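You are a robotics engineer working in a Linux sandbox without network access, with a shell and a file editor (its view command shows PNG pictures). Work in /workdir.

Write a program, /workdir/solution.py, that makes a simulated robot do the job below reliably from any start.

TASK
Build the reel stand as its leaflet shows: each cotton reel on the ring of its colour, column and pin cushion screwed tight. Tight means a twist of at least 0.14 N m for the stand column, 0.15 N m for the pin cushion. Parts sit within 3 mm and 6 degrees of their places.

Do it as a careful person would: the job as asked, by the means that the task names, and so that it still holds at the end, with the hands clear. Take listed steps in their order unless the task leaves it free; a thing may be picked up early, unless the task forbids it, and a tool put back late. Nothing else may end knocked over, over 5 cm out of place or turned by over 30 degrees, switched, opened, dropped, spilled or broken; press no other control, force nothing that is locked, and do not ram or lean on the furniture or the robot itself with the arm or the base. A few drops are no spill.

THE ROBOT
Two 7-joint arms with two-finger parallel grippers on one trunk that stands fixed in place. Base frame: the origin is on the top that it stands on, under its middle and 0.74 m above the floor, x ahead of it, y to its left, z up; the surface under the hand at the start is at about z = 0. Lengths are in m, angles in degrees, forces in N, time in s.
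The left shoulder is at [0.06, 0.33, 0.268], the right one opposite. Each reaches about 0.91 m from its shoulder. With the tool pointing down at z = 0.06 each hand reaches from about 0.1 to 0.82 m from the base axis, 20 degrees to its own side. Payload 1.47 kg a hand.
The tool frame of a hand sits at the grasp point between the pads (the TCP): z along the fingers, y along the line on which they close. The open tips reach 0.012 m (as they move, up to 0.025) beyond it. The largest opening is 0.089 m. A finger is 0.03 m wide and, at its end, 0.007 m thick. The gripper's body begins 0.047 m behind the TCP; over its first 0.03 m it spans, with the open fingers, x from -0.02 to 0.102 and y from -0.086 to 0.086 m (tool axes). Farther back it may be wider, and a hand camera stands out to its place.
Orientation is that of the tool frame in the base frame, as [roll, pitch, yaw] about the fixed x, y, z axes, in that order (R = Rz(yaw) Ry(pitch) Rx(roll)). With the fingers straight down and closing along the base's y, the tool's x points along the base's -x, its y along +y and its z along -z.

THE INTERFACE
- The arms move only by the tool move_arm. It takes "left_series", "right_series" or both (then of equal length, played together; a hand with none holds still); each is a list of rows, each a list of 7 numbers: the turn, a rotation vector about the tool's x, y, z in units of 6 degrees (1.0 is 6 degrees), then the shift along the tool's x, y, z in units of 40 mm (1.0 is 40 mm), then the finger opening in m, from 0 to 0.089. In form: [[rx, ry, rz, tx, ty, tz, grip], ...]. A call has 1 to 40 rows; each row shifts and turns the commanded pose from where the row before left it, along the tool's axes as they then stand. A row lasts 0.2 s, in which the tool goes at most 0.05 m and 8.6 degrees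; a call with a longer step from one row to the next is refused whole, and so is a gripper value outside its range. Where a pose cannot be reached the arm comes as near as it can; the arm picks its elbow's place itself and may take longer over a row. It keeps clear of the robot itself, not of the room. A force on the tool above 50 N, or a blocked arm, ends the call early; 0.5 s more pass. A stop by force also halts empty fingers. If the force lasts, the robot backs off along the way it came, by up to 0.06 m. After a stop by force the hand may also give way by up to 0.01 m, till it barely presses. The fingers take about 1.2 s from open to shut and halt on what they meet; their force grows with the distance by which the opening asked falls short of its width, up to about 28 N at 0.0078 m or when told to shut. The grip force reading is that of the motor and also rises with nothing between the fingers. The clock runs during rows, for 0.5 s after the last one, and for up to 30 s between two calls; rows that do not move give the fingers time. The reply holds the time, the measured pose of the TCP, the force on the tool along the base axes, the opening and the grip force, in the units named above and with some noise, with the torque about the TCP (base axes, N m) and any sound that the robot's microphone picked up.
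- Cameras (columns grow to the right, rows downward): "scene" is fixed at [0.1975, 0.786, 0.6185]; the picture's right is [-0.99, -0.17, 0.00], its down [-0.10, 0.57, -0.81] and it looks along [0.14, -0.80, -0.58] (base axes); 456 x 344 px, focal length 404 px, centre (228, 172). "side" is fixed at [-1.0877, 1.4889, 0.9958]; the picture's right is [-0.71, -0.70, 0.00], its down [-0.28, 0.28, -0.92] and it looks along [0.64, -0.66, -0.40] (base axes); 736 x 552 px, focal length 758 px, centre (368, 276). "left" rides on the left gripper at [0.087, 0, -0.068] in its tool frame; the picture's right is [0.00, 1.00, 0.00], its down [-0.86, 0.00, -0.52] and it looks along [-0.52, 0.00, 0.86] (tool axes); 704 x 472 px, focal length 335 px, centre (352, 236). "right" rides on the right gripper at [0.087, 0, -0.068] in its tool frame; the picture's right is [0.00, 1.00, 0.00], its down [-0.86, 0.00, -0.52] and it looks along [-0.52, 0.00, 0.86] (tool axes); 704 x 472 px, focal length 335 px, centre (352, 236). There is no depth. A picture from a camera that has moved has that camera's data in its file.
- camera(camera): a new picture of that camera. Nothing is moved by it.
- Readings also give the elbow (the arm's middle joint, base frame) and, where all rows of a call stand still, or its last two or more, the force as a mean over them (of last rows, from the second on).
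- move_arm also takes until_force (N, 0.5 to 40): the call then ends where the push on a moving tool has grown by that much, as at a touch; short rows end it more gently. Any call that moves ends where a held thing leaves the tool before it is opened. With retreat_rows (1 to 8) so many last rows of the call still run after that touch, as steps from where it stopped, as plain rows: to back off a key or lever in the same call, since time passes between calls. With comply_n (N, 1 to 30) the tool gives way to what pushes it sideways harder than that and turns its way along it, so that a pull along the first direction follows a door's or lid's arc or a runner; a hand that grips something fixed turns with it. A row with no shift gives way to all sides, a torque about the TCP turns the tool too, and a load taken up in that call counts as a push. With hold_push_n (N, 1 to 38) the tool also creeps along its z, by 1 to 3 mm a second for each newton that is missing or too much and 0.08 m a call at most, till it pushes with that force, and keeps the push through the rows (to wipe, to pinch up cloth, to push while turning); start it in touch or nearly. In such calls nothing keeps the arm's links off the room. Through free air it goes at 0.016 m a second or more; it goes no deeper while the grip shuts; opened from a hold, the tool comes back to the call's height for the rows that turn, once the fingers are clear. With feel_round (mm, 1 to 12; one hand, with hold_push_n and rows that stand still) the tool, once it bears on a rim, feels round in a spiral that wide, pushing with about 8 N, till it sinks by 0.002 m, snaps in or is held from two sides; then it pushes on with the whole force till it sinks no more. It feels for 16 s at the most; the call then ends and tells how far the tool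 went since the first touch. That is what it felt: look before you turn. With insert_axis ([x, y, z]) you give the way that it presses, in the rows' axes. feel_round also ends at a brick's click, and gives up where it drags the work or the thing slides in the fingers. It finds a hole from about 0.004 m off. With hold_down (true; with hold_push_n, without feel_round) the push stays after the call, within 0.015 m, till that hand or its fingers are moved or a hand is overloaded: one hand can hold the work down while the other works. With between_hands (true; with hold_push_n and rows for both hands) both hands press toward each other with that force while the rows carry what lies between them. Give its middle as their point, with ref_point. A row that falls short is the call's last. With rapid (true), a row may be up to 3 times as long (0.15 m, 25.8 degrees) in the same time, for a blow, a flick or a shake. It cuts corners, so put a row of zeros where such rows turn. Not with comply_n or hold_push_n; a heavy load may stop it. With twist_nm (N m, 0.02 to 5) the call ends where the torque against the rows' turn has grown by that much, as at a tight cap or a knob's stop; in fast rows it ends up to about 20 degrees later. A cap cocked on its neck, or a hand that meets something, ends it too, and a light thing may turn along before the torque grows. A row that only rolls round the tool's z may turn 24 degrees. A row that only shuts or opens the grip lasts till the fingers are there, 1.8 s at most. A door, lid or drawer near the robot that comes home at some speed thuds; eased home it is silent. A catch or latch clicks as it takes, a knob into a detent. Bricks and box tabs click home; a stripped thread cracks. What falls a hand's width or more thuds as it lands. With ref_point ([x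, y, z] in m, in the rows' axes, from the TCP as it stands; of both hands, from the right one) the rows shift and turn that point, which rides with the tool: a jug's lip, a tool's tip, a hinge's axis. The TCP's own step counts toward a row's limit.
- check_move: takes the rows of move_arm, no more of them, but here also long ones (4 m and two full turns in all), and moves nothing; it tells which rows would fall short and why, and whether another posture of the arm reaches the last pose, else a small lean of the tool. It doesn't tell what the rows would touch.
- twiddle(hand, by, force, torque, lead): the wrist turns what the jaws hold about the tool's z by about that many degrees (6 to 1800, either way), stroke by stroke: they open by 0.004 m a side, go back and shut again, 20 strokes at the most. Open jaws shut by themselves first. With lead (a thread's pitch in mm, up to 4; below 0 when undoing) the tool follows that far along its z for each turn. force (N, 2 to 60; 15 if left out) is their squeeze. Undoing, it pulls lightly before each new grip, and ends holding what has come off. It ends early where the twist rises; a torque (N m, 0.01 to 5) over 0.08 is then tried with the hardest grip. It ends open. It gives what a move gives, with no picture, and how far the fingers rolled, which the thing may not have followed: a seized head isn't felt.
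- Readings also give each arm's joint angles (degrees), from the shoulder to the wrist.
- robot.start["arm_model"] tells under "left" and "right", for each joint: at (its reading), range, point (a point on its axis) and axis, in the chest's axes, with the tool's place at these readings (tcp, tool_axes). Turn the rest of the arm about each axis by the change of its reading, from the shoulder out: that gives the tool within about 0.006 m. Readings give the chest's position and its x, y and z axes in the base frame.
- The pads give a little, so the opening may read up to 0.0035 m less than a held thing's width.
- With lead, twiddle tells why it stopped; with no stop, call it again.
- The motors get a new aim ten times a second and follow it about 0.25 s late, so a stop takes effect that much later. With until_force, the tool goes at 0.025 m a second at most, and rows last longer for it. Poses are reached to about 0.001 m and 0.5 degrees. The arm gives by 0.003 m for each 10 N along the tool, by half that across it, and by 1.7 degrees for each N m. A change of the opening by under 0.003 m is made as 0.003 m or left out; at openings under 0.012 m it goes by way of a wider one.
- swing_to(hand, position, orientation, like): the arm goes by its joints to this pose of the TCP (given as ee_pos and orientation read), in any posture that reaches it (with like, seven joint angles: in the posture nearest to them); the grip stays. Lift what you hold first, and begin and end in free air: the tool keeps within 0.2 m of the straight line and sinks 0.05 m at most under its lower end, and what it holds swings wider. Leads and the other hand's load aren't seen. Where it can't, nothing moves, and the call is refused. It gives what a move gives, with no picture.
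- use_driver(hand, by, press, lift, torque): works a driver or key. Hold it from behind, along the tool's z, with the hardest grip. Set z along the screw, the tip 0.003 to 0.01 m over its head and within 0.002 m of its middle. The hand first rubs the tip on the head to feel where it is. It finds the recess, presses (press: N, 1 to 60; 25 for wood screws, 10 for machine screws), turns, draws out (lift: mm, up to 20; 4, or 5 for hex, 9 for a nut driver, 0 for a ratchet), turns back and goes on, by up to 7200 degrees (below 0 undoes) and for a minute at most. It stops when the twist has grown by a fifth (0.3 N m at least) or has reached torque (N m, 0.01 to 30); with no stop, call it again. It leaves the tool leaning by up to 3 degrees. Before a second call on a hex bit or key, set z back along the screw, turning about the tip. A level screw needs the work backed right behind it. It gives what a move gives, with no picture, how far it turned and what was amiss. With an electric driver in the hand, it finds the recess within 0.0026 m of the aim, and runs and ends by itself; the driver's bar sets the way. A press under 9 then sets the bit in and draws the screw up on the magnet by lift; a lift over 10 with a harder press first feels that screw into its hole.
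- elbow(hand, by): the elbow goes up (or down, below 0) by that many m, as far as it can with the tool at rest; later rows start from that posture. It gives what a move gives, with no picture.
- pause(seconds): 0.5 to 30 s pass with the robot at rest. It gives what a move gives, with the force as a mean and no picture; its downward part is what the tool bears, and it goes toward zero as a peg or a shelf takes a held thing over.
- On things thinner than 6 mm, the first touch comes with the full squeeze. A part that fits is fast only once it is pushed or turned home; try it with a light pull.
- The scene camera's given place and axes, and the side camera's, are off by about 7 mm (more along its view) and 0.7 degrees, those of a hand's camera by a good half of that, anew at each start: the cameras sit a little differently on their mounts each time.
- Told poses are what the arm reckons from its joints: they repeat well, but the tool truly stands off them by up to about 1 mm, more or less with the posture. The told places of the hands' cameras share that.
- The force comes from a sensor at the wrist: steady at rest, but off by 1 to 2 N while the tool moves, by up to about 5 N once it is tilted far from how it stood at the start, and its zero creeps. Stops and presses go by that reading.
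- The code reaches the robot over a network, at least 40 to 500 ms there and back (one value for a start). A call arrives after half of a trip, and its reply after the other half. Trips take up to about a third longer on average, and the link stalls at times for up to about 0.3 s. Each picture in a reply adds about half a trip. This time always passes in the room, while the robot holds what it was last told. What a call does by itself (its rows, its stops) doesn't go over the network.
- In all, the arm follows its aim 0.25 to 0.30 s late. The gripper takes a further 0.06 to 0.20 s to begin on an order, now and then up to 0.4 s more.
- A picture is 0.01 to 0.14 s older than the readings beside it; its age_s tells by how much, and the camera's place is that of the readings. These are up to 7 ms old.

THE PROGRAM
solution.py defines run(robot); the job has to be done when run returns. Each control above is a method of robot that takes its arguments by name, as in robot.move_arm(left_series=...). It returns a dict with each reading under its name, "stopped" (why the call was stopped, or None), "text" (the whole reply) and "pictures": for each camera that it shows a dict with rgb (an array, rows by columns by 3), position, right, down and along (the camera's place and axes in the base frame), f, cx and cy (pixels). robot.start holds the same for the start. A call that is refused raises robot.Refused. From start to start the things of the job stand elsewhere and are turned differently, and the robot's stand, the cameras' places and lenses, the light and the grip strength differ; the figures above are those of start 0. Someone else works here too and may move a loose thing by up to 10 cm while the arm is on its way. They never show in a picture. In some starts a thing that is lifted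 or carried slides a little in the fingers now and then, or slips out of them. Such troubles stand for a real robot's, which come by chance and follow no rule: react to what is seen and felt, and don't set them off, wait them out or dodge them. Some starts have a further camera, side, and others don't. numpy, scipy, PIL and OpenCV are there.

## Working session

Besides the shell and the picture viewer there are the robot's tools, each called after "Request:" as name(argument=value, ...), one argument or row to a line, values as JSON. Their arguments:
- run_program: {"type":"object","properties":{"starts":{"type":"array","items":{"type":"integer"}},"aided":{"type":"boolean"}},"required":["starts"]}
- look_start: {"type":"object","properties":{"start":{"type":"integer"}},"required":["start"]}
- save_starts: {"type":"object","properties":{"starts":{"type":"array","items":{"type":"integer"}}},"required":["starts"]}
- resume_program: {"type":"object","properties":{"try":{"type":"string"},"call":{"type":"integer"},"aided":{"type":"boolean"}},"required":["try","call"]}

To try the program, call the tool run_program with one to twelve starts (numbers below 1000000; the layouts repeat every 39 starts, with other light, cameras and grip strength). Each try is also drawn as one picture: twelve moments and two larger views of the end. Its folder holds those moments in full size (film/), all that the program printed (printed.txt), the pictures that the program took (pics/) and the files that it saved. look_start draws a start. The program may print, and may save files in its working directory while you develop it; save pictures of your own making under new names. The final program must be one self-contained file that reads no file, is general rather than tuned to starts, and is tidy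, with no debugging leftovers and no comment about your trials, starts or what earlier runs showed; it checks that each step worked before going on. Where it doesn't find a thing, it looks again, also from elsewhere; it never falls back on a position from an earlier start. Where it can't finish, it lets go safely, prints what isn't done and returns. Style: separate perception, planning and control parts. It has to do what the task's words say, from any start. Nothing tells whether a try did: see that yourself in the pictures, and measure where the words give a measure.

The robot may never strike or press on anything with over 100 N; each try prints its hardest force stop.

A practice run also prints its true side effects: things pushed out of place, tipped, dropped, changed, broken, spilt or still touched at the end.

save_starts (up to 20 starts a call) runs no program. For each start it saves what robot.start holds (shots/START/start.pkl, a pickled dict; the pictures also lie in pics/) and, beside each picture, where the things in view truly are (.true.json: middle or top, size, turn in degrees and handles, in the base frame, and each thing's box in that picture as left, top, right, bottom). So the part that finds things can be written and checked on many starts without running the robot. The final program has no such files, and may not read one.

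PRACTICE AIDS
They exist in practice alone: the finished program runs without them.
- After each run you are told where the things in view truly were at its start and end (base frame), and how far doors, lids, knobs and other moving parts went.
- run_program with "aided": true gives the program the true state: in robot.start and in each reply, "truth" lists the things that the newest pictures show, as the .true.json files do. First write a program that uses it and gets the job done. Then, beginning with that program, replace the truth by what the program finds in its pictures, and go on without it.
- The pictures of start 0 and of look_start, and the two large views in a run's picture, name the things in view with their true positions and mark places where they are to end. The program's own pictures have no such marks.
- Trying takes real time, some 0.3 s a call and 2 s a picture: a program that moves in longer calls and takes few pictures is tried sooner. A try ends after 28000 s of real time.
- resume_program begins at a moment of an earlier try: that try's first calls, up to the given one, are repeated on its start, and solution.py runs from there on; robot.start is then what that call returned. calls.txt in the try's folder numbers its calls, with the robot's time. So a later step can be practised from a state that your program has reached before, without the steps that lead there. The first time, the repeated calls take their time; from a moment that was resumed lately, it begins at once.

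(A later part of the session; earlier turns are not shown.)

```bash
cd /workdir; cat src/c2_find.py src/c3_parts.py
```

```text
# =============================================================================
# Perception: finding the board, the block, the leaflet and the foot
# =============================================================================

TABLE_AREA = np.array([[-0.06, -0.70], [0.72, 0.66]])


def area_round(point, reach):
    return point[:2] + [[-reach], [reach]]


class Evidence:
    """Views, less the pixels that show the robot or things that are known already."""

    def __init__(self, views, known=()):
        self.views, hulls = list(views), [thing.hull() for thing in known]
        self.masks = {view: view.clear_of(view.finger_hulls() + view.robot_hulls + hulls) for view in self.views}

    def shown(self, view, points, pixels):
        return view.lookup(self.masks[view], pixels)

    def read(self, view, points, materials):
        """At the points: whether the view shows them, and the chance of the materials there."""
        pixels = view.project(points)
        shown = self.shown(view, points, pixels)
        return shown, shown * view.chance(pixels, materials)

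    def read_edges(self, view, points, tangents):
        """At the points: whether the view shows them, and how clearly an edge runs along the tangents."""
        pixels = view.project(points)
        shown = self.shown(view, points, pixels)
        x, y = np.moveaxis(unit(view.project(points + MM * tangents) - pixels), -1, 0)
        slant = view.lookup(view.slant, pixels)
        return shown, shown * (slant[..., 0] * (y * y - x * x) - slant[..., 1] * 2 * x * y)

    def showing(self, point, radius):
        """The views that may show something within the radius of the point."""
        around = point + radius * np.vstack([np.zeros(3), np.eye(3), -np.eye(3)])
        return [view for view in self.views if self.shown(view, around, view.project(around)).any()]

    def peaks(self, material, height, size, area, count, scene=None):
        """Places in the area where the views agree on a patch of the material."""
        cell = 4 * MM
        xs, ys = (np.arange(low, high, cell) for low, high in area.T)
        points = grid(xs, ys, [height])
        shown, chances = np.sum([self.read(view, points, MATERIALS.index(material)) for view in self.views], 0)
        inner, outer = (ndimage.gaussian_filter((chances / (shown + 1)).reshape(len(xs), len(ys)), width * size / cell)
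                        for width in (0.7, 2.5))
        patches = inner - 0.9 * outer
        tops = ((patches == ndimage.maximum_filter(patches, 7)) * patches).ravel() * (scene.likelihood(points) if scene else 1)
        order = np.argsort(-tops)[:count]
        return points[order[tops[order] > 0.015]]


class LayeredEvidence(Evidence):
    """Views in which known things hide only what lies behind them; slower, but right amid other things."""

    def __init__(self, views, known=()):
        self.views, self.known = list(views), list(known)

    def shown(self, view, points, pixels):
        return view.sees(points.reshape(-1, 3), self.known).reshape(points.shape[:-1])


def climb(score, starts, spread, rounds=6, tries=40):
    """Improve each start by ever smaller random steps; the best figures of all, and their score."""
    random = np.random.default_rng(0)
    starts = np.array(starts, float)
    for k in range(rounds):
        steps = random.normal(size=(len(starts), tries, starts.shape[1])) * spread * 0.62 ** k
        steps[:, 0] = 0
        candidates = starts[:, None] + steps
        scores = score(candidates.reshape(-1, starts.shape[1])).reshape(len(starts), tries)
        starts, best = candidates[np.arange(len(starts)), scores.argmax(1)], scores.max(1)
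        keep = np.argsort(-best)[:max(2, len(starts) // 2)]
        starts, best = starts[keep], best[keep]
    return starts[0], float(best[0])


def find_pattern(evidence, pattern, starts, spread):
    """The level pose in which a pattern best explains the views; starts are x, y, z and turn."""
    points, materials, weights = (np.concatenate(column) for column in zip(*(
        (spots, np.full(len(spots), MATERIALS.index(name)), np.full(len(spots), weight / len(spots)))
        for spots, name, weight in pattern)))

    def score(figures):
        turns = Rotation.from_euler("z", figures[:, 3:], degrees=True).as_matrix()
        world = figures[:, None, :3] + points @ turns.transpose(0, 2, 1)
        shown, chances = np.sum([evidence.read(view, world, materials) for view in evidence.views], 0)
        return chances @ weights / (shown @ np.maximum(weights, 0) + 0.25)

    starts = np.array(starts, float)
    if not len(starts):
        return pose(), 0.0
    best, quality = climb(score, starts[np.argsort(-score(starts))[:6]], spread, rounds=7)
    return pose(best[:3], turn(UP, best[3])), quality


def border(corners, count):
    """As many points on each side of a polygon, so that its short sides count as much as its long ones."""
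    return np.vstack([np.linspace(start, end, count + 2)[1:-1] for start, end in zip(corners, np.roll(corners, -1, 0))])


def find_board(evidence):
    half = BOARD_SIZE[:2] / 2
    pattern = [(border(rectangle(*(half - inset), BOARD_SIZE[2]), 10), name, weight) for inset, name, weight in
               ((0.011, "felt", 0.4), (0.022, "felt", 0.3), (0.05, "felt", 0.3), (0, "felt", -0.3), (-0.012, "felt", -0.2))]
    spots = evidence.peaks("felt", BOARD_SIZE[2], 0.12, TABLE_AREA, 1)
    starts = [(x + dx, y + dy, 0, yaw) for x, y, _ in spots
              for dx, dy, yaw in grid([-0.03, 0, 0.03], np.linspace(-0.15, 0.15, 21), range(-30, 31, 6))]
    place, quality = find_pattern(evidence, pattern, starts, [0.015, 0.02, 0, 3])
    return Box(place, BOARD_SIZE), quality


def find_block(evidence, board, area):
    half, top = BLOCK_SIZE[:2] / 2, BLOCK_SIZE[2]
    pattern = [(border(rectangle(*(half - 4 * MM), top), 9), "wood", 0.6),
               (grid([0], PIN_SPACING * np.arange(-2, 3), top + np.array([0.015, 0.03, 0.045])), "wood", 0.4),
               (border(rectangle(*(half + 6 * MM), top), 7), "wood", -0.5)]
    starts = [(x, y + dy, BOARD_SIZE[2], bearing(board.pose[:3, 0]))
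              for x, y, _ in evidence.peaks("wood", BOARD_SIZE[2] + top, 0.03, area, 4)
              for dy in np.linspace(-0.06, 0.06, 7)]
    place, quality = find_pattern(evidence, pattern, starts, [0.01, 0.015, 0, 3])
    return Box(place, BLOCK_SIZE), quality


def find_leaflet(evidence, board):
    def on_face(across, up):
        return np.array([LEAFLET_FACE[0] * [1, 0, 1] + y * EY + s * unit(LEAFLET_FACE[3] - LEAFLET_FACE[0])
                         for y, s in grid(across, up)])

    half = LEAFLET_SIZE[1] / 2
    along, rising = np.linspace(-half + 0.01, half - 0.01, 21), np.linspace(0.01, 0.12, 8)
    pattern = [(on_face(along, [0.005, 0.014]), "grey", 0.6), (on_face([0.006 - half, half - 0.006], rising), "grey", 0.4),
               (on_face(along, [-0.008]), "grey", -0.5), (on_face([-0.008 - half, half + 0.008], rising), "grey", -0.4)]
    starts = [(*carry(board.pose, [BOARD_SIZE[0] / 2 + x, y, 0]), bearing(board.pose[:3, 0]))
              for x, y in grid(np.arange(0, 0.12, 0.01), np.arange(-0.2, 0.21, 0.02))]
    place, quality = find_pattern(evidence, pattern, starts, [0.008, 0.015, 0, 3])
    return Leaflet(place), quality


def best_fitting(views, guesses, outline):
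    """Of the guesses at a thing that lies flat, the one that the views bear out best, with its outline fitted."""
    fits = [(fit_outline(views, guess, outline, [6, 6, 0, 0, 0, 2]), guess) for guess in guesses if guess]
    fit, guess = max(fits, key=lambda each: each[0].support * each[0].count)
    return replace(guess, pose=fit.pose)


def find_foot(evidence, area=TABLE_AREA):
    ring = spokes(1, 0.8)
    pattern = [(ring_place(colour) + 0.7 * RING_RADIUS * ring, colour, 0.14) for colour in COLOURS]
    pattern.append((0.025 * ring + FOOT_TOP * UP, "dark", 0.3))
    starts = [(*(spot - turn(UP, yaw) @ ring_place(colour))[:2], BOARD_SIZE[2], yaw) for colour in ("yellow", "red", "blue")
              for spot in evidence.peaks(colour, BOARD_SIZE[2] + FOOT_TOP, 0.012, area, 3) for yaw in range(0, 360, 10)]
    place, quality = find_pattern(evidence, pattern, starts, [0.005, 0.005, 0.002, 5])
    return Part("foot", place), quality
# =============================================================================
# Perception: finding the small parts, on the table, on the stand and in the hand
# =============================================================================

REST_TILTS = {"column": (90, 0), "pin": (90,), "reel": (0, 90, 60), "thimble": (0, 90, 130, 180),
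              "dish": (0, 180), "cushion": (0, 70, 165)}
# The material by which a part is first spotted, the height at which, and the size of its patch.
TELLTALES = {"column": ("dark", 0.020, 0.014), "pin": ("wood", 0.009, 0.005), "reel": ("thread", 0.025, 0.010),
             "thimble": ("grey", 0.016, 0.006), "dish": ("wood", 0.015, 0.024), "cushion": ("red", 0.034, 0.016)}


class Looks:
    """For each angle between a part's axis and the eye: points that show it, points just beside it, and its edges."""

    STEP, INSIDE, BESIDE, EDGES = 5, 64, 24, 64

    def __init__(self, kind):
        part = Part(kind, pose(), COLOURS[0])
        self.shape = part.shape
        towards = [np.array([np.sin(a), 0, np.cos(a)]) for a in np.radians(np.arange(0, 181, self.STEP))]
        self.points, self.segments = map(np.array, zip(*map(self._surface, towards)))
        self.weights = np.repeat([1 / self.INSIDE, -0.6 / self.BESIDE], [self.INSIDE, self.BESIDE])
        outlines = [turned_edges(part, self.shape.middle + 0.2 * toward, MM) for toward in towards]
        counts = np.array([len(edges.points) for edges in outlines])
        outlines = [edges[np.linspace(0, count - 1, self.EDGES).astype(int)] for edges, count in zip(outlines, counts)]
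        self.edge_points = np.array([edges.points - self.shape.middle for edges in outlines])
        self.edge_tangents = np.array([edges.tangents for edges in outlines])
        self.edge_lengths = counts / counts.mean()

    def _surface(self, toward):
        shape = self.shape
        spread = (np.arange(1000)[:, None] * [0.7548777, 0.5698403]) % 1 * 2 - 1
        half = np.array([shape.radius, shape.radius * abs(toward[2]) + shape.height / 2 * toward[0]]) + 6 * MM
        probe = (spread * half) @ [EY, np.cross(toward, EY)] + shape.bound * toward
        nearest, least = probe.copy(), np.full(len(probe), np.inf)
        for _ in range(24):
            distance = shape.distance(probe + shape.middle)
            nearer = (distance < least) & (least > 0.3 * MM)
            nearest[nearer], least[nearer] = probe[nearer], distance[nearer]
            probe = probe - np.maximum(distance, 0.3 * MM)[:, None] * toward
        chosen = nearest[np.concatenate([np.resize(np.flatnonzero(least <= 0.3 * MM), self.INSIDE),
                                         np.resize(np.flatnonzero((least > 2 * MM) & (least < 6 * MM)), self.BESIDE)])]
        section = np.column_stack([np.hypot(chosen[:, 0], chosen[:, 1]), chosen[:, 2] + shape.middle[2]])
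        return chosen, np.argmin([rod_distance(section, corner, corner + run, 0)
                                  for corner, run in zip(shape.outline, shape.runs)], 0)

    def facing(self, eye, middles, axes):
        """For parts with these middles and axes: which of the looks the eye sees, and in what axes."""
        toward = unit(eye - middles)
        cosine = (toward * axes).sum(1)
        side = unit(toward - cosine[:, None] * axes + 1e-9)
        angles = np.round(np.degrees(np.arccos(np.clip(cosine, -1, 1))) / self.STEP).astype(int)
        return angles, np.stack([side, np.cross(axes, side), axes], 1)


LOOKS = {kind: Looks(kind) for kind in FITTINGS}


def match_terms(evidence, part, middles, axes):
    """For each place of the part: how well the materials agree, how well the edges, and in how many views."""
    looks = LOOKS[part.kind]
    materials = np.array([MATERIALS.index(name) for name in part.materials])[looks.segments]
    colour, coloured, edge, edged = np.zeros((4, len(middles)))
    for view in evidence.showing(middles.mean(0), part.shape.bound + np.ptp(middles, axis=0).max() / 2):
        angles, frames = looks.facing(view.eye, middles, axes)
        shown, chances = evidence.read(view, middles[:, None] + looks.points[angles] @ frames, materials[angles])
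        colour += chances @ looks.weights
        coloured += shown @ np.maximum(looks.weights, 0)
        shown, clearness = evidence.read_edges(view, middles[:, None] + looks.edge_points[angles] @ frames,
                                               looks.edge_tangents[angles] @ frames)
        edge += shown.mean(1) * 0.25 + (clearness - 0.25 * shown).mean(1) * looks.edge_lengths[angles]
        edged += shown.mean(1)
    return colour / (coloured + 0.2), edge / (edged + 0.2), coloured


def match_part(evidence, part, middles, axes):
    colour, edge, _ = match_terms(evidence, part, middles, axes)
    return (colour + edge) / 2


def judge(views, part, others):
    """How well the views bear out the part where it is thought to be, from 0 to 1."""
    return float(match_part(LayeredEvidence(views, others), part, part.middle[None], part.axis[None])[0])


def thread_colour(views, reel, others):
    """The colour of a reel's thread, and its share of all the votes."""
    looks, evidence, votes = LOOKS["reel"], LayeredEvidence(views, others), np.full(len(COLOURS), 1e-6)
    for view in views:
        (angle,), (frame,) = looks.facing(view.eye, reel.middle[None], reel.axis[None])
        thread = (np.array(reel.shape.materials)[looks.segments[angle]] == "thread") & (looks.weights > 0)
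        points = reel.middle + looks.points[angle, thread] @ frame
        votes += [evidence.read(view, points, MATERIALS.index(colour))[1].sum() for colour in COLOURS]
    return COLOURS[votes.argmax()], votes.max() / (votes.sum() + 2)


def resting(shape, scene, figures):
    """Middles and axes of a shape that lies on the floor; figures are x, y, azimuth and tilt."""
    azimuth, tilt = np.radians(figures[:, 2:].T)
    axes = np.column_stack([np.sin(tilt) * np.cos(azimuth), np.sin(tilt) * np.sin(azimuth), np.cos(tilt)])
    across = np.column_stack([-np.sin(azimuth), np.cos(azimuth), 0 * tilt])
    rims = (shape.rings(8) - shape.middle) @ np.stack([np.cross(across, axes), across, axes], 1)
    rims[..., :2] += figures[:, None, :2]
    return np.column_stack([figures[:, :2], (scene.floor(rims) - rims[..., 2]).max(1)]), axes


def centred(shape, middle, axis):
    return pose(middle - shape.middle[2] * axis, axes_along(axis))


def rest_pose(shape, scene, spot, azimuth, tilt):
    (middle,), (axis,) = resting(shape, scene, np.array([[*spot[:2], azimuth, tilt]], float))
    return centred(shape, middle, axis)


def rest_near(evidence, scene, part, spot, tilt, reach):
    """The best way for the part to rest near the spot at about that tilt, and its match."""
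    starts = [(*spot[:2], azimuth, tilt) for azimuth in range(0, 360, 45 if tilt % 180 else 120)]
    best, score = climb(lambda figures: match_part(evidence, part, *resting(part.shape, scene, figures)),
                        starts, [reach, reach, 22, 6 if tilt % 180 or part.kind == "dish" else 0], rounds=7)
    return rest_pose(part.shape, scene, best[:2], *best[2:]), score


def hovering(scene, part):
    """How far the part's lowest point is above the floor."""
    rims = carry(part.pose, part.shape.rings(24))
    return float((rims[:, 2] - scene.floor(rims)).min())


def polished(views, part, guess, others, spread=(3, 3, 3, 8, 8, 0)):
    """A copy of the part with its outline fitted from a guess, and how well the views bear it out."""
    trial = replace(part, pose=guess)
    trial.pose = fit_outline(views, trial, turned_edges, spread, (5, 3, 2, 2), others).pose
    return trial, judge(views, trial, others)


def clashes(part, others):
    """Whether the part would take up the room of another thing."""
    core = np.array([part.at(share * part.shape.height) for share in (0.25, 0.5, 0.75)])
    return any(other.distance(core).min() < 0 or (isinstance(other, Part) and other.kind == part.kind
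               and np.linalg.norm(other.middle - part.middle) < 1.4 * part.shape.radius) for other in others)


def find_part(views, scene, part, area=TABLE_AREA, hints=()):
    """The pose in which a loose part best explains the views, and how well, from 0 to 1."""
    others, (material, height, size) = scene.things(but=[part]), TELLTALES[part.kind]
    evidence = Evidence(views, [thing for thing in others if thing is not scene.foot or part.kind == "column"]
                        + (scene.frame() if part.kind == "pin" else []))
    spots = [*hints, *evidence.peaks(part.colour if material == "thread" else material, height, size, area, 6, scene)]
    guesses = []
    for k, spot in enumerate(spots):
        if all(np.linalg.norm((spot - earlier)[:2]) > size for earlier in spots[:k]):
            guesses += [rest_near(evidence, scene, part, spot, tilt, 0.6 * size + 2 * MM) for tilt in REST_TILTS[part.kind]]
        if guesses and max(score for _, score in guesses) > 0.6:
            break
    guesses = [guess for guess, _ in sorted(guesses, key=lambda each: -each[1])[:4]]
    guesses += [part.pose] * (len(hints) > 0)
    if part.kind == "column" and guesses:
        guesses.append(pose(carry(guesses[0], COLUMN_BODY * UP), axes_along(-guesses[0][:3, 2])))
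    results = [(part.pose, 0.0)]
    for guess in guesses:
        trial, score = polished(views, part, guess, others)
        in_the_open = match_terms(evidence, trial, trial.middle[None], trial.axis[None])[2] > 0.3
        if in_the_open and not clashes(trial, others):
            results.append((trial.pose, score * scene.likelihood(trial.middle)
                            - 0.02 * max(0, abs(hovering(scene, trial)) / MM - 2.5)))
    return max(results, key=lambda result: result[1])


def find_on_mates(views, scene, part):
    """The same for a part that sits on or over its seat, or for a pin in the block."""
    fitting, others = FITTINGS[part.kind], scene.things(but=[part])
    guesses = [scene.seat(part, raised) for raised in np.arange(0, fitting.entry + MM, 5 * MM)]
    if part.kind == "pin":
        guesses += [place for place in scene.pin_places() if not any(
            separation(place, pose(pin.pose[:3, 3]))[0] < 0.01 for pin in scene.all("pin") if pin is not part)]
    guesses = sorted(guesses, key=lambda guess: -judge(views, replace(part, pose=guess), others))[:2]
    trial, score = max((polished(views, part, guess, others, (0.4, 0.4, 3, 1, 1, 0)) for guess in guesses),
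                       key=lambda result: result[1])
    return trial.pose, score


def find_in_hand(view, part, hold):
    """How a held part lies in the tool frame now, and how well the view bears that out.

    One view tells little along its line of sight, so the least slide and swivel that explain it are taken."""
    pinch = pose([0, 0, fingertip_reach(view.opening) - 10 * MM])
    place, pads = inverse(pinch) @ hold, Box(view.tool @ pinch, np.zeros(3))
    down = -UP @ view.tool[:3, :3]
    spread = [1.2 + 3 * abs(down[0]), 0.4, 1.2 + 3 * abs(down[2]), 0.7, 3, 0.7]
    results = []
    for slide, swivel in grid([0, 5, 11], [0, -7, 7, -18, 18]):
        fit = fit_outline([view], pads, lambda _, eye: placed_edges(part, place, eye), spread, (5, 3, 2, 2),
                          start=[slide * down[0], 0, slide * down[2], 0, swivel, 0])
        trial = replace(part, pose=fit.pose @ place)
        score = judge([view], trial, ())
        results.append((inverse(view.tool) @ trial.pose, score, score - 0.03 * fit.strain))
    return max(results, key=lambda result: result[2])[:2]


def straightened(scene, part):
    """The part's pose, without the small tilt that cannot be there if it stands on a level floor."""
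    level = np.ptp(scene.floor(carry(part.pose, 0.5 * part.shape.radius * spokes(1, 1)))) < MM
    stands = level and part.tilt < (3 if part.kind == "dish" else 8) and hovering(scene, part) < 3 * MM
    return centred(part.shape, part.middle, UP) if stands and not scene.stored(part) else part.pose


def judge_foot(views, scene):
    return fit_outline(views, scene.foot, foot_edges, [1, 1, 1, 0.5, 0.5, 1], (3, 2), scene.stand()[1:]).support
```

```bash
cd /workdir; cat src/f_arm.py src/g_look.py
```

```text
# =============================================================================
# Control: one arm
# =============================================================================

class Setback(Exception):
    """A step did not work out; it may be tried again."""


class Refusal(Setback):
    """The robot did not take an order."""


class Arm:
    """Moves one arm, and keeps its readings, its commanded pose and what it holds."""

    def __init__(self, robot, name):
        self.robot, self.name = robot, name
        chest = pose(robot.start["chest position"], np.transpose(robot.start["chest axes"]))
        self.kinematics = Kinematics(robot.start["arm_model"][name], chest)
        self.camera = Camera()
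        self.grip = WIDE_OPEN
        self.load, self.grasp = None, None
        self._read(robot.start)
        self.aim = self.pose
        self.waiting = self.joints

    def _read(self, reply):
        def value(key):
            return np.array(reply[f"{self.name}_{key}"], float)

        self.reply, self.stopped = reply, reply["stopped"]
        self.pose = pose(value("ee_pos"), Rotation.from_euler("xyz", value("orientation"), degrees=True).as_matrix())
        self.joints = np.radians(value("joint angles"))
        self.opening = float(value("opening"))

    def _order(self, control, **arguments):
        try:
            self._read(control(**arguments))
        except self.robot.Refused as refusal:
            raise Refusal(f"the robot refused an order ({refusal})") from refusal

    @property
    def holding(self):
        """Whether the fingers are as far apart as the load is wide."""
        return bool(self.load) and abs(self.opening - self.grasp.width) < 4.5 * MM

    @property
    def parked(self):
        return np.abs(self.joints - self.waiting).max() < 0.1

    def load_spheres(self):
        return spheres(carry(self.grasp.hold, self.load.shape.rings(8)), 3 * MM)

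    def _rows(self, target, step, swivel):
        distance, angle = separation(self.aim, target)
        count = int(np.ceil(max(distance / step, angle / swivel, 1e-6)))
        stations = [between(self.aim, target, k / count) for k in range(count + 1)]
        for before, after in zip(stations, stations[1:]):
            change = inverse(before) @ after
            rotvec = Rotation.from_matrix(change[:3, :3]).as_rotvec(degrees=True)
            yield [*(rotvec / 6), *(change[:3, 3] / 0.04), self.grip], after

    def move(self, target=None, step=0.02, swivel=6.0, rest=0, **options):
        """Go straight to the target, if any, then rest for some rows. False if the move was stopped."""
        rows = [] if target is None else list(self._rows(target, step, swivel))
        rows += [([0.0] * 6 + [self.grip], rows[-1][1] if rows else self.aim)] * rest
        for first in range(0, len(rows), 40):
            batch = rows[first:first + 40]
            series = [[float(value) for value in row] for row, _ in batch]
            self._order(self.robot.move_arm, **{f"{self.name}_series": series}, **options)
            self.aim = self.pose if self.stopped or "hold_push_n" in options else batch[-1][1]
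            if self.stopped:
                return False
        return True

    def glide(self, target, **options):
        """A straight move through free air that has to arrive; an offset left by an earlier push is made good."""
        for allowed in (1.3 * MM, 4 * MM):
            if not self.move(target, **options):
                raise Setback(f"a move ended early ({self.stopped})")
            distance, angle = separation(self.pose, target)
            if distance < allowed and angle < allowed / MM:
                return
            self.aim = self.pose
        raise Setback("a move fell short")

        if opening != self.grip:
            self.grip = float(np.clip(opening, 0, WIDE_OPEN))
            self.move(rest=1)

    def swing(self, target, joints):
        orientation = Rotation.from_matrix(target[:3, :3]).as_euler("xyz", degrees=True)
        self._order(self.robot.swing_to, hand=self.name, position=target[:3, 3].tolist(),
                    orientation=orientation.tolist(), like=np.degrees(joints).tolist())
        self.aim = self.pose if self.stopped else target
        if self.stopped:
            raise Setback(f"a swing ended early ({self.stopped})")

    def twiddle(self, degrees, pitch, torque, squeeze):
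        """Turn what is between the fingers, which end open: how far they rolled, and whether the twist stopped them."""
        self._order(self.robot.twiddle, hand=self.name, by=degrees, force=squeeze, torque=torque,
                    lead=float(np.copysign(pitch / MM, degrees)))
        self.aim, self.grip = self.pose, self.opening
        return abs(self.reply.get("fingers rolled", 0.0)), "torque asked" in (self.stopped or "")

    def pause(self, seconds=0.5):
        self._order(self.robot.pause, seconds=seconds)

    def picture(self):
        return self.robot.camera(camera=self.name)["pictures"][self.name]
# =============================================================================
# Control: getting about and looking
# =============================================================================

PARKED = np.radians([-52, -4, 0, 112, 0, 72, 0])
SURVEY_LANES = {"right": (-0.04, -0.22, -0.40), "left": (0.04, 0.20, 0.36)}
# A sweep goes out along the lanes and back: the x of the point looked at, the azimuth and the elevation.
SWEEPS = (((0.33, 180, 70), (0.26, 0, 65)), ((0.42, 150, 62), (0.20, -35, 72)), ((0.28, 215, 75), (0.34, 40, 70)))
LOOSE_PARTS = [("dish", ""), ("column", ""), ("cushion", "")] + [("reel", colour) for colour in COLOURS] + [("thimble", "")]
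# The least match with which a thing counts as seen.
SEEN = {"column": 0.42, "pin": 0.36, "reel": 0.40, "thimble": 0.27, "dish": 0.50, "cushion": 0.45}
FIXTURE_SEEN = 0.5
LEVEL = 2.0


class Lookout:
    """Takes the hands about, and keeps the scene up to date from their cameras."""

    def __init__(self, robot):
        self.scene = Scene()
        self.arms = {name: Arm(robot, name) for name in HANDS}
        self.space = Space(self.scene, self.arms)
        self.planner = Planner(self.space)
        self.sweeps = 0
        self.close_ups = {}

    def travel(self, arm, tool, joints):
        """Swing to the tool pose by a free way, with the other arm out of it."""
        other = self.space.other(arm)
        if not other.parked:
            self.park(other)
        barred = []
        while len(barred) < 4:
            way = self.space.way(arm, joints, barred)
            if way is None:
                break
            try:
                for posture in way:
                    arm.swing(tool if posture is way[-1] else arm.kinematics.tools(posture)[0], posture)
                return
            except Refusal:
                barred.append((arm.joints, posture))
        raise Setback("there is no free way for the arm")

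    def go(self, arm, tool):
        found = self.space.postures(arm, [tool])
        if not found:
            raise Setback("a place is out of reach")
        self.travel(arm, tool, found[0][0])

    def park(self, arm):
        if np.abs(arm.joints - PARKED).max() > 0.3:
            self.travel(arm, arm.kinematics.tools(PARKED)[0], PARKED)
        arm.waiting = arm.joints

    def look(self, arm):
        arm.pause()
        return View(arm.picture(), arm.camera, arm.pose, arm.opening, self.space.robot_hulls(arm))

    def sweep(self):
        """Views of the whole table; each sweep takes them from other sides than the last."""
        (near, far), views = SWEEPS[self.sweeps % len(SWEEPS)], []
        for name, lanes in SURVEY_LANES.items():
            arm, own = self.arms[name], []
            self.park(self.space.other(arm))
            for (x, azimuth, elevation), y in [(near, y) for y in lanes] + [(far, y) for y in lanes[::-1]]:
                with suppress(Setback):
                    self.go(arm, viewpoint(np.array([x, y, 0]), 0.37, azimuth, elevation))
                    own.append(self.look(arm))
            if own and not self.sweeps:
                balance_colours(arm.camera, own)
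            views += own
        self.sweeps += 1
        if not views:
            raise Setback("the table cannot be seen")
        return views

    def close_views(self, arm, target, count, ignore, distance=0.17, elevations=(56, 68, 80)):
        """Views of a place from several sides."""
        views, azimuths = [], []
        for _ in range(count):
            for tool, joints, azimuth in islice(self.planner.viewpoints(arm, target, distance, elevations, azimuths, ignore), 4):
                with suppress(Setback):
                    self.travel(arm, tool, joints)
                    views.append(self.look(arm))
                    azimuths.append(azimuth)
                    break
        return views

    def survey(self):
        """Find everything, and set each camera's mount right by the foot's rings."""
        scene, views = self.scene, self.sweep()
        scene.parts.clear()
        self.read_fixtures(views)
        scene.parts += [Part("pin", place, colour) for place, colour in zip(scene.pin_places(), COLOURS)]
        scene.parts.append(Part("peg", pose(), fitted=True))
        scene.move_foot(scene.foot.pose)
        self.calibrate(views)
        self.read_fixtures(views)
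        matches = {}
        for kind, colour in LOOSE_PARTS:
            part = Part(kind, pose(), colour)
            part.pose, matches[part] = find_part(views, scene, part)
            scene.parts.append(part)
        for part, match in matches.items():
            if match < SEEN[part.kind] + 0.1:
                with suppress(Setback):
                    self.locate(part)

    def calibrate(self, far=()):
        """Set each camera's mount right, and the foot's pose, by views of the foot's rings from all sides."""
        scene = self.scene
        for arm in sorted(self.arms.values(), key=lambda arm: arm.parked):
            close = self.close_views(arm, scene.foot.at(FOOT_TOP), 4, scene.stand(), 0.19, (60, 75))
            views, mount = [view for view in far if view.camera is arm.camera] + close, arm.camera.mount
            foot = replace(scene.foot, pose=fit_outline(views, scene.foot, foot_edges, [6, 6, 6, 5, 5, 6],
                                                        (14, 10, 8, 5, 3, 2), camera=arm.camera).pose)
            if foot.tilt < LEVEL:
                foot.pose = scene.levelled(foot.pose)
                foot.pose = fit_outline(views, foot, foot_edges, [3, 3, 0, 0, 0, 2], (8, 5, 3, 2, 2), camera=arm.camera).pose
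            if len(close) < 2 or min(fit_outline([view], foot, foot_edges, [0] * 6, (2,)).support for view in close) < 0.5:
                arm.camera.mount = mount
                raise Setback("the views of the foot do not agree")
            scene.move_foot(foot.pose)

    def read_fixtures(self, views):
        scene = self.scene
        foot, foot_match = find_foot(Evidence(views))
        evidence = Evidence(views, [foot])
        board, board_match = find_board(evidence)
        block, block_match = find_block(evidence, board, area_round(scene.block.pose[:3, 3], 0.15) if scene.block else TABLE_AREA)
        leaflet, leaflet_match = find_leaflet(evidence, board)
        if min(foot_match, board_match) < FIXTURE_SEEN or (not scene.block and min(block_match, leaflet_match) < FIXTURE_SEEN):
            raise Setback("the foot, the board, the pin block or the leaflet was not found")
        stored = [pin for pin in scene.parts if scene.stored(pin)]
        self.move_block(best_fitting(views, [scene.block, block], block_edges), stored)
        scene.board = best_fitting(views, [scene.board, board], board_edges)
        scene.leaflet = best_fitting(views, [scene.leaflet, leaflet], leaflet_edges)
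        scene.foot = scene.foot or foot
        if judge_foot(views, scene) < 0.4:
            scene.move_foot(self.settled(views, foot, foot_edges, scene.stand()[1:]).pose)

    def move_block(self, block, stored):
        for pin in stored:
            pin.pose = block.pose @ inverse(self.scene.block.pose) @ pin.pose
        self.scene.block = block

    def settled(self, views, foot, outline, hiding):
        """The fit of a foot that may have been moved, and may be tilted."""
        fit = fit_outline(views, foot, outline, [4, 4, 2, 4, 4, 4], (9, 5, 3, 2, 2), hiding)
        if angle_between(fit.pose[:3, 2], UP) > LEVEL and self.scene.inside_board(fit.pose[:3, 3]) < 0.02:
            return fit
        return fit_outline(views, replace(foot, pose=self.scene.levelled(fit.pose)), outline, [2, 2, 0, 0, 0, 2], (5, 3, 2, 2), hiding)

    def read_foot(self, views, held=()):
        """Refit the stand; if it is not where it was, search the views for it. True if it has moved."""
        scene, before = self.scene, self.scene.foot.pose
        on_it = scene.stand()[1:]
        outline, hiding = stand_edges([part for part in on_it if part.kind == "column"]), on_it + list(held)
        fit = fit_outline(views, scene.foot, outline, [2, 2, 0, 0, 0, 2], (9, 5, 3, 2, 2), hiding)
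        if fit.support < 0.45:
            scene.move_foot(find_foot(Evidence(views, held), area_round(scene.foot.middle, 0.2))[0].pose)
            fit = self.settled(views, scene.foot, outline, hiding)
        if fit.support < 0.45 or fit.count < 25:
            scene.move_foot(before)
            raise Setback("the foot is not to be seen")
        scene.move_foot(fit.pose)
        return separation(before, fit.pose)[0] > 6 * MM or separation(before, fit.pose)[1] > 6

    def look_at_foot(self):
        scene = self.scene
        for arm in self.arms_near(scene.foot):
            views = self.close_views(arm, scene.foot.at(FOOT_TOP), 3, scene.stand(), 0.24, (60, 72))
            if len(views) > 1:
                self.read_foot(views)
                return views
        raise Setback("the foot cannot be looked at")

    def arms_near(self, part):
        """The arms, the one better placed for the part first."""
        def cost(arm):
            distance = np.linalg.norm((arm.kinematics.shoulder - part.middle)[:2])
            return max(0.24 - distance, distance - 0.5, 0) + 0.05 * arm.parked

        return sorted(self.arms.values(), key=cost)

    def inspect(self, part):
        """Look closely, from two sides, round where the part was. True if it is there."""
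        scene, views = self.scene, []
        for arm in self.arms_near(part):
            views += self.close_views(arm, part.middle, 2 - len(views), [part])
        if not views:
            return False
        place, match = find_part(views, scene, part, area_round(part.middle, 0.15), [part.middle])
        on_mate, mate_match = find_on_mates(views, scene, part)
        if mate_match > match - 0.03:
            place, match = on_mate, mate_match
        if match < SEEN[part.kind]:
            return False
        moved = np.linalg.norm(carry(place, part.shape.middle) - part.middle) > 0.04
        part.pose, self.close_ups = straightened(scene, replace(part, pose=place)), {part: views}
        if moved:
            return self.inspect(part)
        self.refresh(views, [other for other in scene.loose() if other is not part
                             and np.linalg.norm(other.middle - part.middle) < 0.13], 0.12)
        return True

    def refresh(self, views, parts, reach):
        """Find again, within reach of where they were, those of the parts that the views do not bear out."""
        for part in parts:
            if judge(views, part, self.scene.things(but=[part])) < SEEN[part.kind] + 0.05:
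                place, match = find_part(views, self.scene, part, area_round(part.middle, reach), [part.middle])
                if match > SEEN[part.kind] + 0.08:
                    part.pose = place

    def locate(self, part):
        """Find a part that is not on the stand: where it was, else anywhere on the table."""
        if self.inspect(part):
            return
        views = self.sweep()
        self.read_fixtures(views)
        self.refresh(views, [other for other in self.scene.loose() if other is not part], 0.3)
        for place, match in sorted([find_part(views, self.scene, part), find_on_mates(views, self.scene, part)],
                                   key=lambda found: -found[1]):
            if match > SEEN[part.kind] - 0.1:
                part.pose = place
                if self.inspect(part):
                    return
        raise Setback("it was not found")

    def confirm(self, arm, part):
        """A last look from above the part, just before the hand goes down to it."""
        scene, view = self.scene, self.look(arm)
        others = scene.things(but=[part])
        if scene.stored(part):
            fit = fit_outline([view], scene.block, block_edges, [2, 2, 0.3, 0, 0, 1], (6, 3, 2), scene.parts)
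            self.move_block(replace(scene.block, pose=fit.pose), [pin for pin in scene.parts if scene.stored(pin)])
            trial, least = part, 0.2
        else:
            trial, _ = polished(self.close_ups.get(part, []) + [view], part, part.pose, others, (2, 2, 2, 3, 3, 0))
            least = SEEN[part.kind] - 0.05
        if polished([view], trial, trial.pose, others, (0.7, 0.7, 0.7, 1, 1, 0))[1] < least:
            raise Setback("it is not where it was")
        part.pose = straightened(scene, trial)

    def read_load(self, arm):
        """See how the held part lies in the fingers."""
        part, view = arm.load, self.look(arm)
        if not arm.holding:
            raise Setback("it slipped out of the fingers")
        hold, match = find_in_hand(view, part, arm.grasp.hold)
        if match > SEEN[part.kind] - 0.15:
            arm.grasp = replace(arm.grasp, hold=hold)
        part.pose = arm.pose @ arm.grasp.hold
        return view

    def is_home(self, views, part):
        """Whether the views show the part in its seat."""
        place, match = find_on_mates(views, self.scene, part)
        offset = carry(inverse(self.scene.seat(part)), carry(place, part.shape.middle)) - part.shape.middle
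        return match > SEEN[part.kind] - 0.08 and np.abs(offset).max() < 2.8 * MM \
            and angle_between(place[:3, 2], self.scene.foot.axis) < 6
```

```bash
cd /workdir; cat src/h_handle.py src/i_build.py
```

```text
# =============================================================================
# Control: taking, setting down, fitting and screwing
# =============================================================================

class Handler:
    """The moves that touch a part. Each checks its outcome and raises a Setback if that is amiss."""

    def __init__(self, lookout):
        self.lookout, self.scene, self.planner = lookout, lookout.scene, lookout.planner

    def approach(self, arm, reach):
        self.planner.latest = [(arm, reach.tool)]
        self.lookout.travel(arm, reach.above, reach.joints)

    @staticmethod
    def go_round(arm, grasp, tool):
        """From above the tool pose, go down to it with the fingers open."""
        arm.grip = grasp.opening
        arm.glide(shifted(tool, HOVER * UP), rest=5)
        if not arm.move(tool, step=0.004, until_force=7) and separation(arm.pose, tool)[0] > 2.5 * MM:
            raise Setback("the fingers met something on their way down")

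    def close_on(self, arm, part, grasp, tool):
        self.go_round(arm, grasp, tool)
        arm.set_grip(0.0)
        found = inverse(arm.pose) @ part.pose
        hold = pose(found[:3, 3] * [1, 0, 1], axes_along(found[:3, 2] * [1, 0, 1], grasp.hold[:3, 0]))
        arm.load, arm.grasp = part, replace(grasp, hold=hold)
        if not arm.holding:
            arm.load = None
            arm.set_grip(grasp.opening)
            raise Setback("the fingers did not close on it as they should")

    def take(self, plan, part):
        arm, grasp = plan.arm, plan.grasp
        self.approach(arm, plan.reach)
        self.lookout.confirm(arm, part)
        self.close_on(arm, part, grasp, grasp.aligned(plan.reach.tool, part.pose))
        arm.glide(shifted(arm.aim, HOVER * UP), step=0.012)

    def release(self, arm, way_out, slack=0.014):
        part = arm.load
        part.pose, arm.load = arm.pose @ arm.grasp.hold, None
        arm.set_grip(min(arm.grasp.width + slack, WIDE_OPEN))
        self.withdraw(arm, way_out)

    @staticmethod
    def withdraw(arm, way_out):
        arm.glide(shifted(arm.aim, way_out), step=0.012)
        arm.set_grip(WIDE_OPEN)

    def set_down(self, arm, tilt):
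        """Put the load on a free place of the board, at the given tilt."""
        part = arm.load
        reach = self.planner.to_floor(arm, part, arm.grasp, self.planner.places(part, tilt))
        if not reach:
            raise Setback("there is no place to set it down")
        meant = reach.tool @ arm.grasp.hold
        self.approach(arm, reach)
        self.lookout.read_load(arm)
        tool = arm.grasp.aligned(reach.tool, meant)
        arm.glide(shifted(tool, 8 * MM * UP), step=0.012)
        arm.move(shifted(tool, -8 * MM * UP), step=MM, until_force=3.5)
        self.release(arm, HOVER * UP)

    def bring_over_seat(self, arm):
        """Carry the load to above the stand and look; the way out from its seat."""
        part = arm.load
        for _ in range(4):
            reach = self.planner.to_seat(arm, part, arm.grasp)
            if not reach:
                raise Setback("it cannot be brought to its seat as it is held")
            before = arm.grasp.hold
            self.approach(arm, reach)
            view = self.lookout.read_load(arm)
            foot_moved = self.lookout.read_foot([view], [part])
            if part.kind == "reel" and self.recolour(view, part):
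                continue
            if not foot_moved and separation(before, arm.grasp.hold)[1] < 5:
                return reach.above[:3, 3] - reach.tool[:3, 3]
        raise Setback("the part or the stand keeps moving")

    def recolour(self, view, reel):
        """If the held reel is clearly of another colour than was thought, swap the two names."""
        colour, share = thread_colour([view], reel, ())
        twin = next(other for other in self.scene.all("reel") if other.colour == colour)
        if twin is reel or twin.fitted or share < 0.6:
            return False
        reel.colour, twin.colour = twin.colour, reel.colour
        return True

    def insert(self, arm):
        """Bring the load onto its mate, down to its seat or to where its thread begins; the way out from there."""
        part, scene = arm.load, self.scene
        way_out, fitting = self.bring_over_seat(arm), FITTINGS[arm.load.kind]
        for attempt in range(3):
            if attempt or np.linalg.norm(way_out) > look_height(part) + 0.02:
                arm.glide(arm.grasp.aligned(arm.aim, scene.seat(part, look_height(part))), step=0.005, until_force=8)
                if self.lookout.read_foot([self.lookout.read_load(arm)], [part]):
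                    raise Setback("the stand has moved")
            arm.glide(arm.grasp.aligned(arm.aim, scene.seat(part, fitting.entry + 8 * MM)), step=0.008, rest=1)
            if self.press_home(arm, fitting, spiral=3 + 2 * attempt):
                return way_out
        raise Setback("it does not go onto its mate")

    def press_home(self, arm, fitting, spiral):
        """Go down gently; on a rim, feel round for the hole. True if the part has gone in."""
        home = arm.grasp.aligned(arm.aim, self.scene.seat(arm.load, fitting.thread))
        axis = self.scene.foot.axis

        def gap():
            return (arm.pose[:3, 3] - home[:3, 3]) @ axis

        arm.move(shifted(home, -3 * MM * axis), step=1.5 * MM, until_force=5)
        sank = gap() > 2.5 * MM and arm.holding and not arm.move(
            rest=6, hold_push_n=9, feel_round=spiral, insert_axis=(-axis @ arm.pose[:3, :3]).tolist())
        if not arm.holding:
            raise Setback("it slipped out of the fingers")
        return gap() < (fitting.entry - 7 * MM if sank and not fitting.thread else 2.5 * MM)

    def centre_on(self, arm):
        """Leave the load on its thread, with the hand in line with it."""
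        part, grasp = arm.load, top_grasps(arm.load)[0]
        part.pose, arm.load = self.scene.seat(part, FITTINGS[part.kind].thread), None
        coaxial = grasp.aligned(arm.aim, part.pose)
        if np.linalg.norm(np.cross((arm.pose - coaxial)[:3, 3], part.axis)) > 1.2 * MM or separation(arm.pose, coaxial)[1] > 2:
            arm.set_grip(grasp.opening)
            arm.glide(coaxial, step=0.003, swivel=2, rest=1)

    def screw(self, arm, part):
        """Screw the part between the fingers tight; they end open round it."""
        fitting = FITTINGS[part.kind]
        left, confirmed = 360 * (fitting.thread / fitting.pitch + 3), 0
        while left > 0 and confirmed < 2:
            rolled, tight = arm.twiddle(40 if confirmed else 540, fitting.pitch, TIGHT, 12)
            confirmed = confirmed + 1 if tight else 0
            left -= max(rolled, 40)
        if confirmed < 2:
            raise Setback("it does not get tight")

    def fit(self, arm):
        """Put the load on the stand and see that it is home."""
        part = arm.load
        way_out = self.insert(arm)
        if FITTINGS[part.kind].thread:
            self.centre_on(arm)
            self.screw(arm, part)
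            self.withdraw(arm, way_out + 0.02 * UP)
        else:
            self.release(arm, way_out, slack=0.007)
        self.check_home(arm, part)

    def tighten(self, part):
        """Screw on a part that is on its thread already; to lift it would lift the stand."""
        plan = self.planner.plan_tightening(part)
        if not plan:
            raise Setback("it cannot be reached on the stand")
        arm, height = plan.arm, (part.at(0) - self.scene.seat(part)[:3, 3]) @ part.axis
        self.approach(arm, plan.reach)
        if self.lookout.read_foot([self.lookout.look(arm)], [part]):
            raise Setback("the stand has moved")
        self.go_round(arm, plan.grasp, plan.grasp.aligned(plan.reach.tool, self.scene.seat(part, height)))
        self.screw(arm, part)
        self.withdraw(arm, HOVER * UP)
        self.check_home(arm, part)

    def check_home(self, arm, part):
        part.pose = self.scene.seat(part)
        view = self.lookout.look(arm)
        with suppress(Setback):
            self.lookout.read_foot([view], [part])
        if not self.lookout.is_home([view], part) and not self.lookout.is_home(self.lookout.look_at_foot(), part):
            raise Setback("it is not home")
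        part.pose, part.fitted = self.scene.seat(part), True

    def drag_foot(self, shift):
        foot, plan = self.scene.foot, self.planner.plan_drag(shift)
        if not plan:
            raise Setback("its stud cannot be reached")
        arm = plan.arm
        self.approach(arm, plan.reach)
        if self.lookout.read_foot([self.lookout.look(arm)]):
            raise Setback("it has moved")
        end = foot.at(0) + shift
        end[2] = BOARD_SIZE[2] * (self.scene.inside_board(end) > 0)
        self.close_on(arm, foot, plan.grasp, plan.grasp.aligned(plan.reach.tool, foot.pose))
        try:
            arm.move(arm.grasp.aligned(arm.aim, pose(end)), step=0.003, swivel=1, rest=2, until_force=35)
        finally:
            before, held, arm.load = foot.pose, arm.pose @ arm.grasp.hold, None
            self.scene.move_foot(pose(held[:3, 3], axes_along(held[:3, 2], before[:3, 0])))
            arm.set_grip(plan.grasp.opening)
        self.withdraw(arm, HOVER * UP)

    def recover(self):
        """After a setback: have both hands empty, open and well above the table."""
        for arm in self.lookout.arms.values():
            part = arm.load
            if part:
                arm.pause()
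                part.pose = arm.pose @ arm.grasp.hold
            if arm.holding:
                self.rise(arm)
                for tilt in (90,) if part.kind == "pin" else (next_tilt(part), 90, part.tilt):
                    with suppress(Setback):
                        if arm.holding:
                            self.set_down(arm, tilt)
            if arm.holding:
                arm.move(shifted(arm.aim, -arm.pose[2, 3] * UP), step=0.003, until_force=4)
                arm.set_grip(arm.grasp.opening)
            if arm.load:
                part.pose = rest_pose(part.shape, self.scene, carry(arm.pose @ arm.grasp.hold, part.shape.middle), 0, 90)
                arm.load = None
            if not arm.grip:
                arm.set_grip(arm.opening + 0.01)
            self.rise(arm)
            arm.set_grip(WIDE_OPEN)

    @staticmethod
    def rise(arm):
        arm.aim = arm.pose if separation(arm.pose, arm.aim)[0] > 6 * MM else arm.aim
        if arm.pose[2, 3] < 0.2:
            arm.move(shifted(arm.aim, (0.22 - arm.pose[2, 3]) * UP), step=0.012)
# =============================================================================
# The job
# =============================================================================

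class Builder:
    """Goes through the leaflet's steps in their order."""

    TRIES = 6

    def __init__(self, robot):
        self.lookout = Lookout(robot)
        self.handler = Handler(self.lookout)
        self.scene, self.planner = self.lookout.scene, self.lookout.planner
        self.doubted = set()

    def attempt(self, name, action, *arguments):
        """Do something; after a setback, clear the hands and tell so."""
        try:
            action(*arguments)
        except Setback as setback:
            print(f"Setback with {name}: {setback}.")
            self.planner.note_outcome(False)
            with suppress(Setback):
                self.handler.recover()
            return False
        self.planner.note_outcome(True)
        return True

    def lay_foot_flat(self):
        shift = self.planner.foot_shift()
        if shift is not None:
            try:
                self.handler.drag_foot(shift)
            finally:
                self.handler.recover()
                self.lookout.look_at_foot()
            self.lookout.calibrate()
        if self.scene.foot.tilt > LEVEL:
            raise Setback("it does not lie flat")

    def make_room(self, part):
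        """Move the nearest loose neighbour of a part that cannot be taken."""
        neighbours = [other for other in self.scene.loose() if other is not part and other.kind != "pin"]
        neighbour = min(neighbours, key=lambda other: part.distance(other.hull()).min(), default=None)
        if neighbour and part.distance(neighbour.hull()).min() < 0.06:
            self.lookout.locate(neighbour)
            plan = self.planner.plan_move(neighbour)
            if plan:
                self.handler.take(plan, neighbour)
                self.handler.set_down(plan.arm, plan.tilt)
                return
        raise Setback("there is no way to take it")

    def mount(self, part):
        """Bring a part onto the stand, first turning it upright if need be."""
        scene, doubted = self.scene, part in self.doubted
        self.doubted.add(part)
        for _ in range(5):
            if doubted or not scene.stored(part):
                self.lookout.locate(part)
            if FITTINGS[part.kind].thread and scene.on_mate(part):
                self.handler.tighten(part)
                return
            if scene.on_mate(part) and self.lookout.is_home(self.lookout.close_ups[part], part):
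                part.pose, part.fitted = scene.seat(part), True
                return
            plan = self.planner.plan(part)
            if not plan:
                self.make_room(part)
                continue
            self.handler.take(plan, part)
            if plan.tilt is None:
                self.handler.fit(plan.arm)
                return
            self.handler.set_down(plan.arm, plan.tilt)
        raise Setback("it does not stay upright")

    def mount_all(self, kind):
        for _ in range(self.TRIES):
            for part in self.scene.all(kind):
                if not part.fitted:
                    self.attempt(f"the {part.name}", self.mount, part)
        return all(part.fitted for part in self.scene.all(kind))

    def check_stand(self):
        views = self.lookout.look_at_foot()
        for part in self.scene.parts:
            if part.kind in ("reel", "thimble", "dish", "cushion") and not self.lookout.is_home(views, part):
                print(f"The {part.name} does not seem to be home.")

    def build(self):
        """Returns what is not done."""
        if not any(self.attempt("the survey", self.lookout.survey) for _ in range(3)):
            return ["everything, as the parts were not found"]
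        any(self.attempt("the foot", self.lay_foot_flat) for _ in range(3))
        if all(map(self.mount_all, FITTINGS)):
            self.attempt("the last check", self.check_stand)
        return [f"the {part.name}" for kind in FITTINGS for part in self.scene.all(kind) if not part.fitted]

    def clear_hands(self):
        for arm in sorted(self.lookout.arms.values(), key=lambda arm: arm.parked):
            self.attempt(f"clearing the {arm.name} hand", self.lookout.park, arm)


def run(robot):
    builder = Builder(robot)
    missing = builder.build()
    builder.clear_hands()
    print("Not done: " + ", ".join(missing) + "." if missing else "The reel stand is built.")
```

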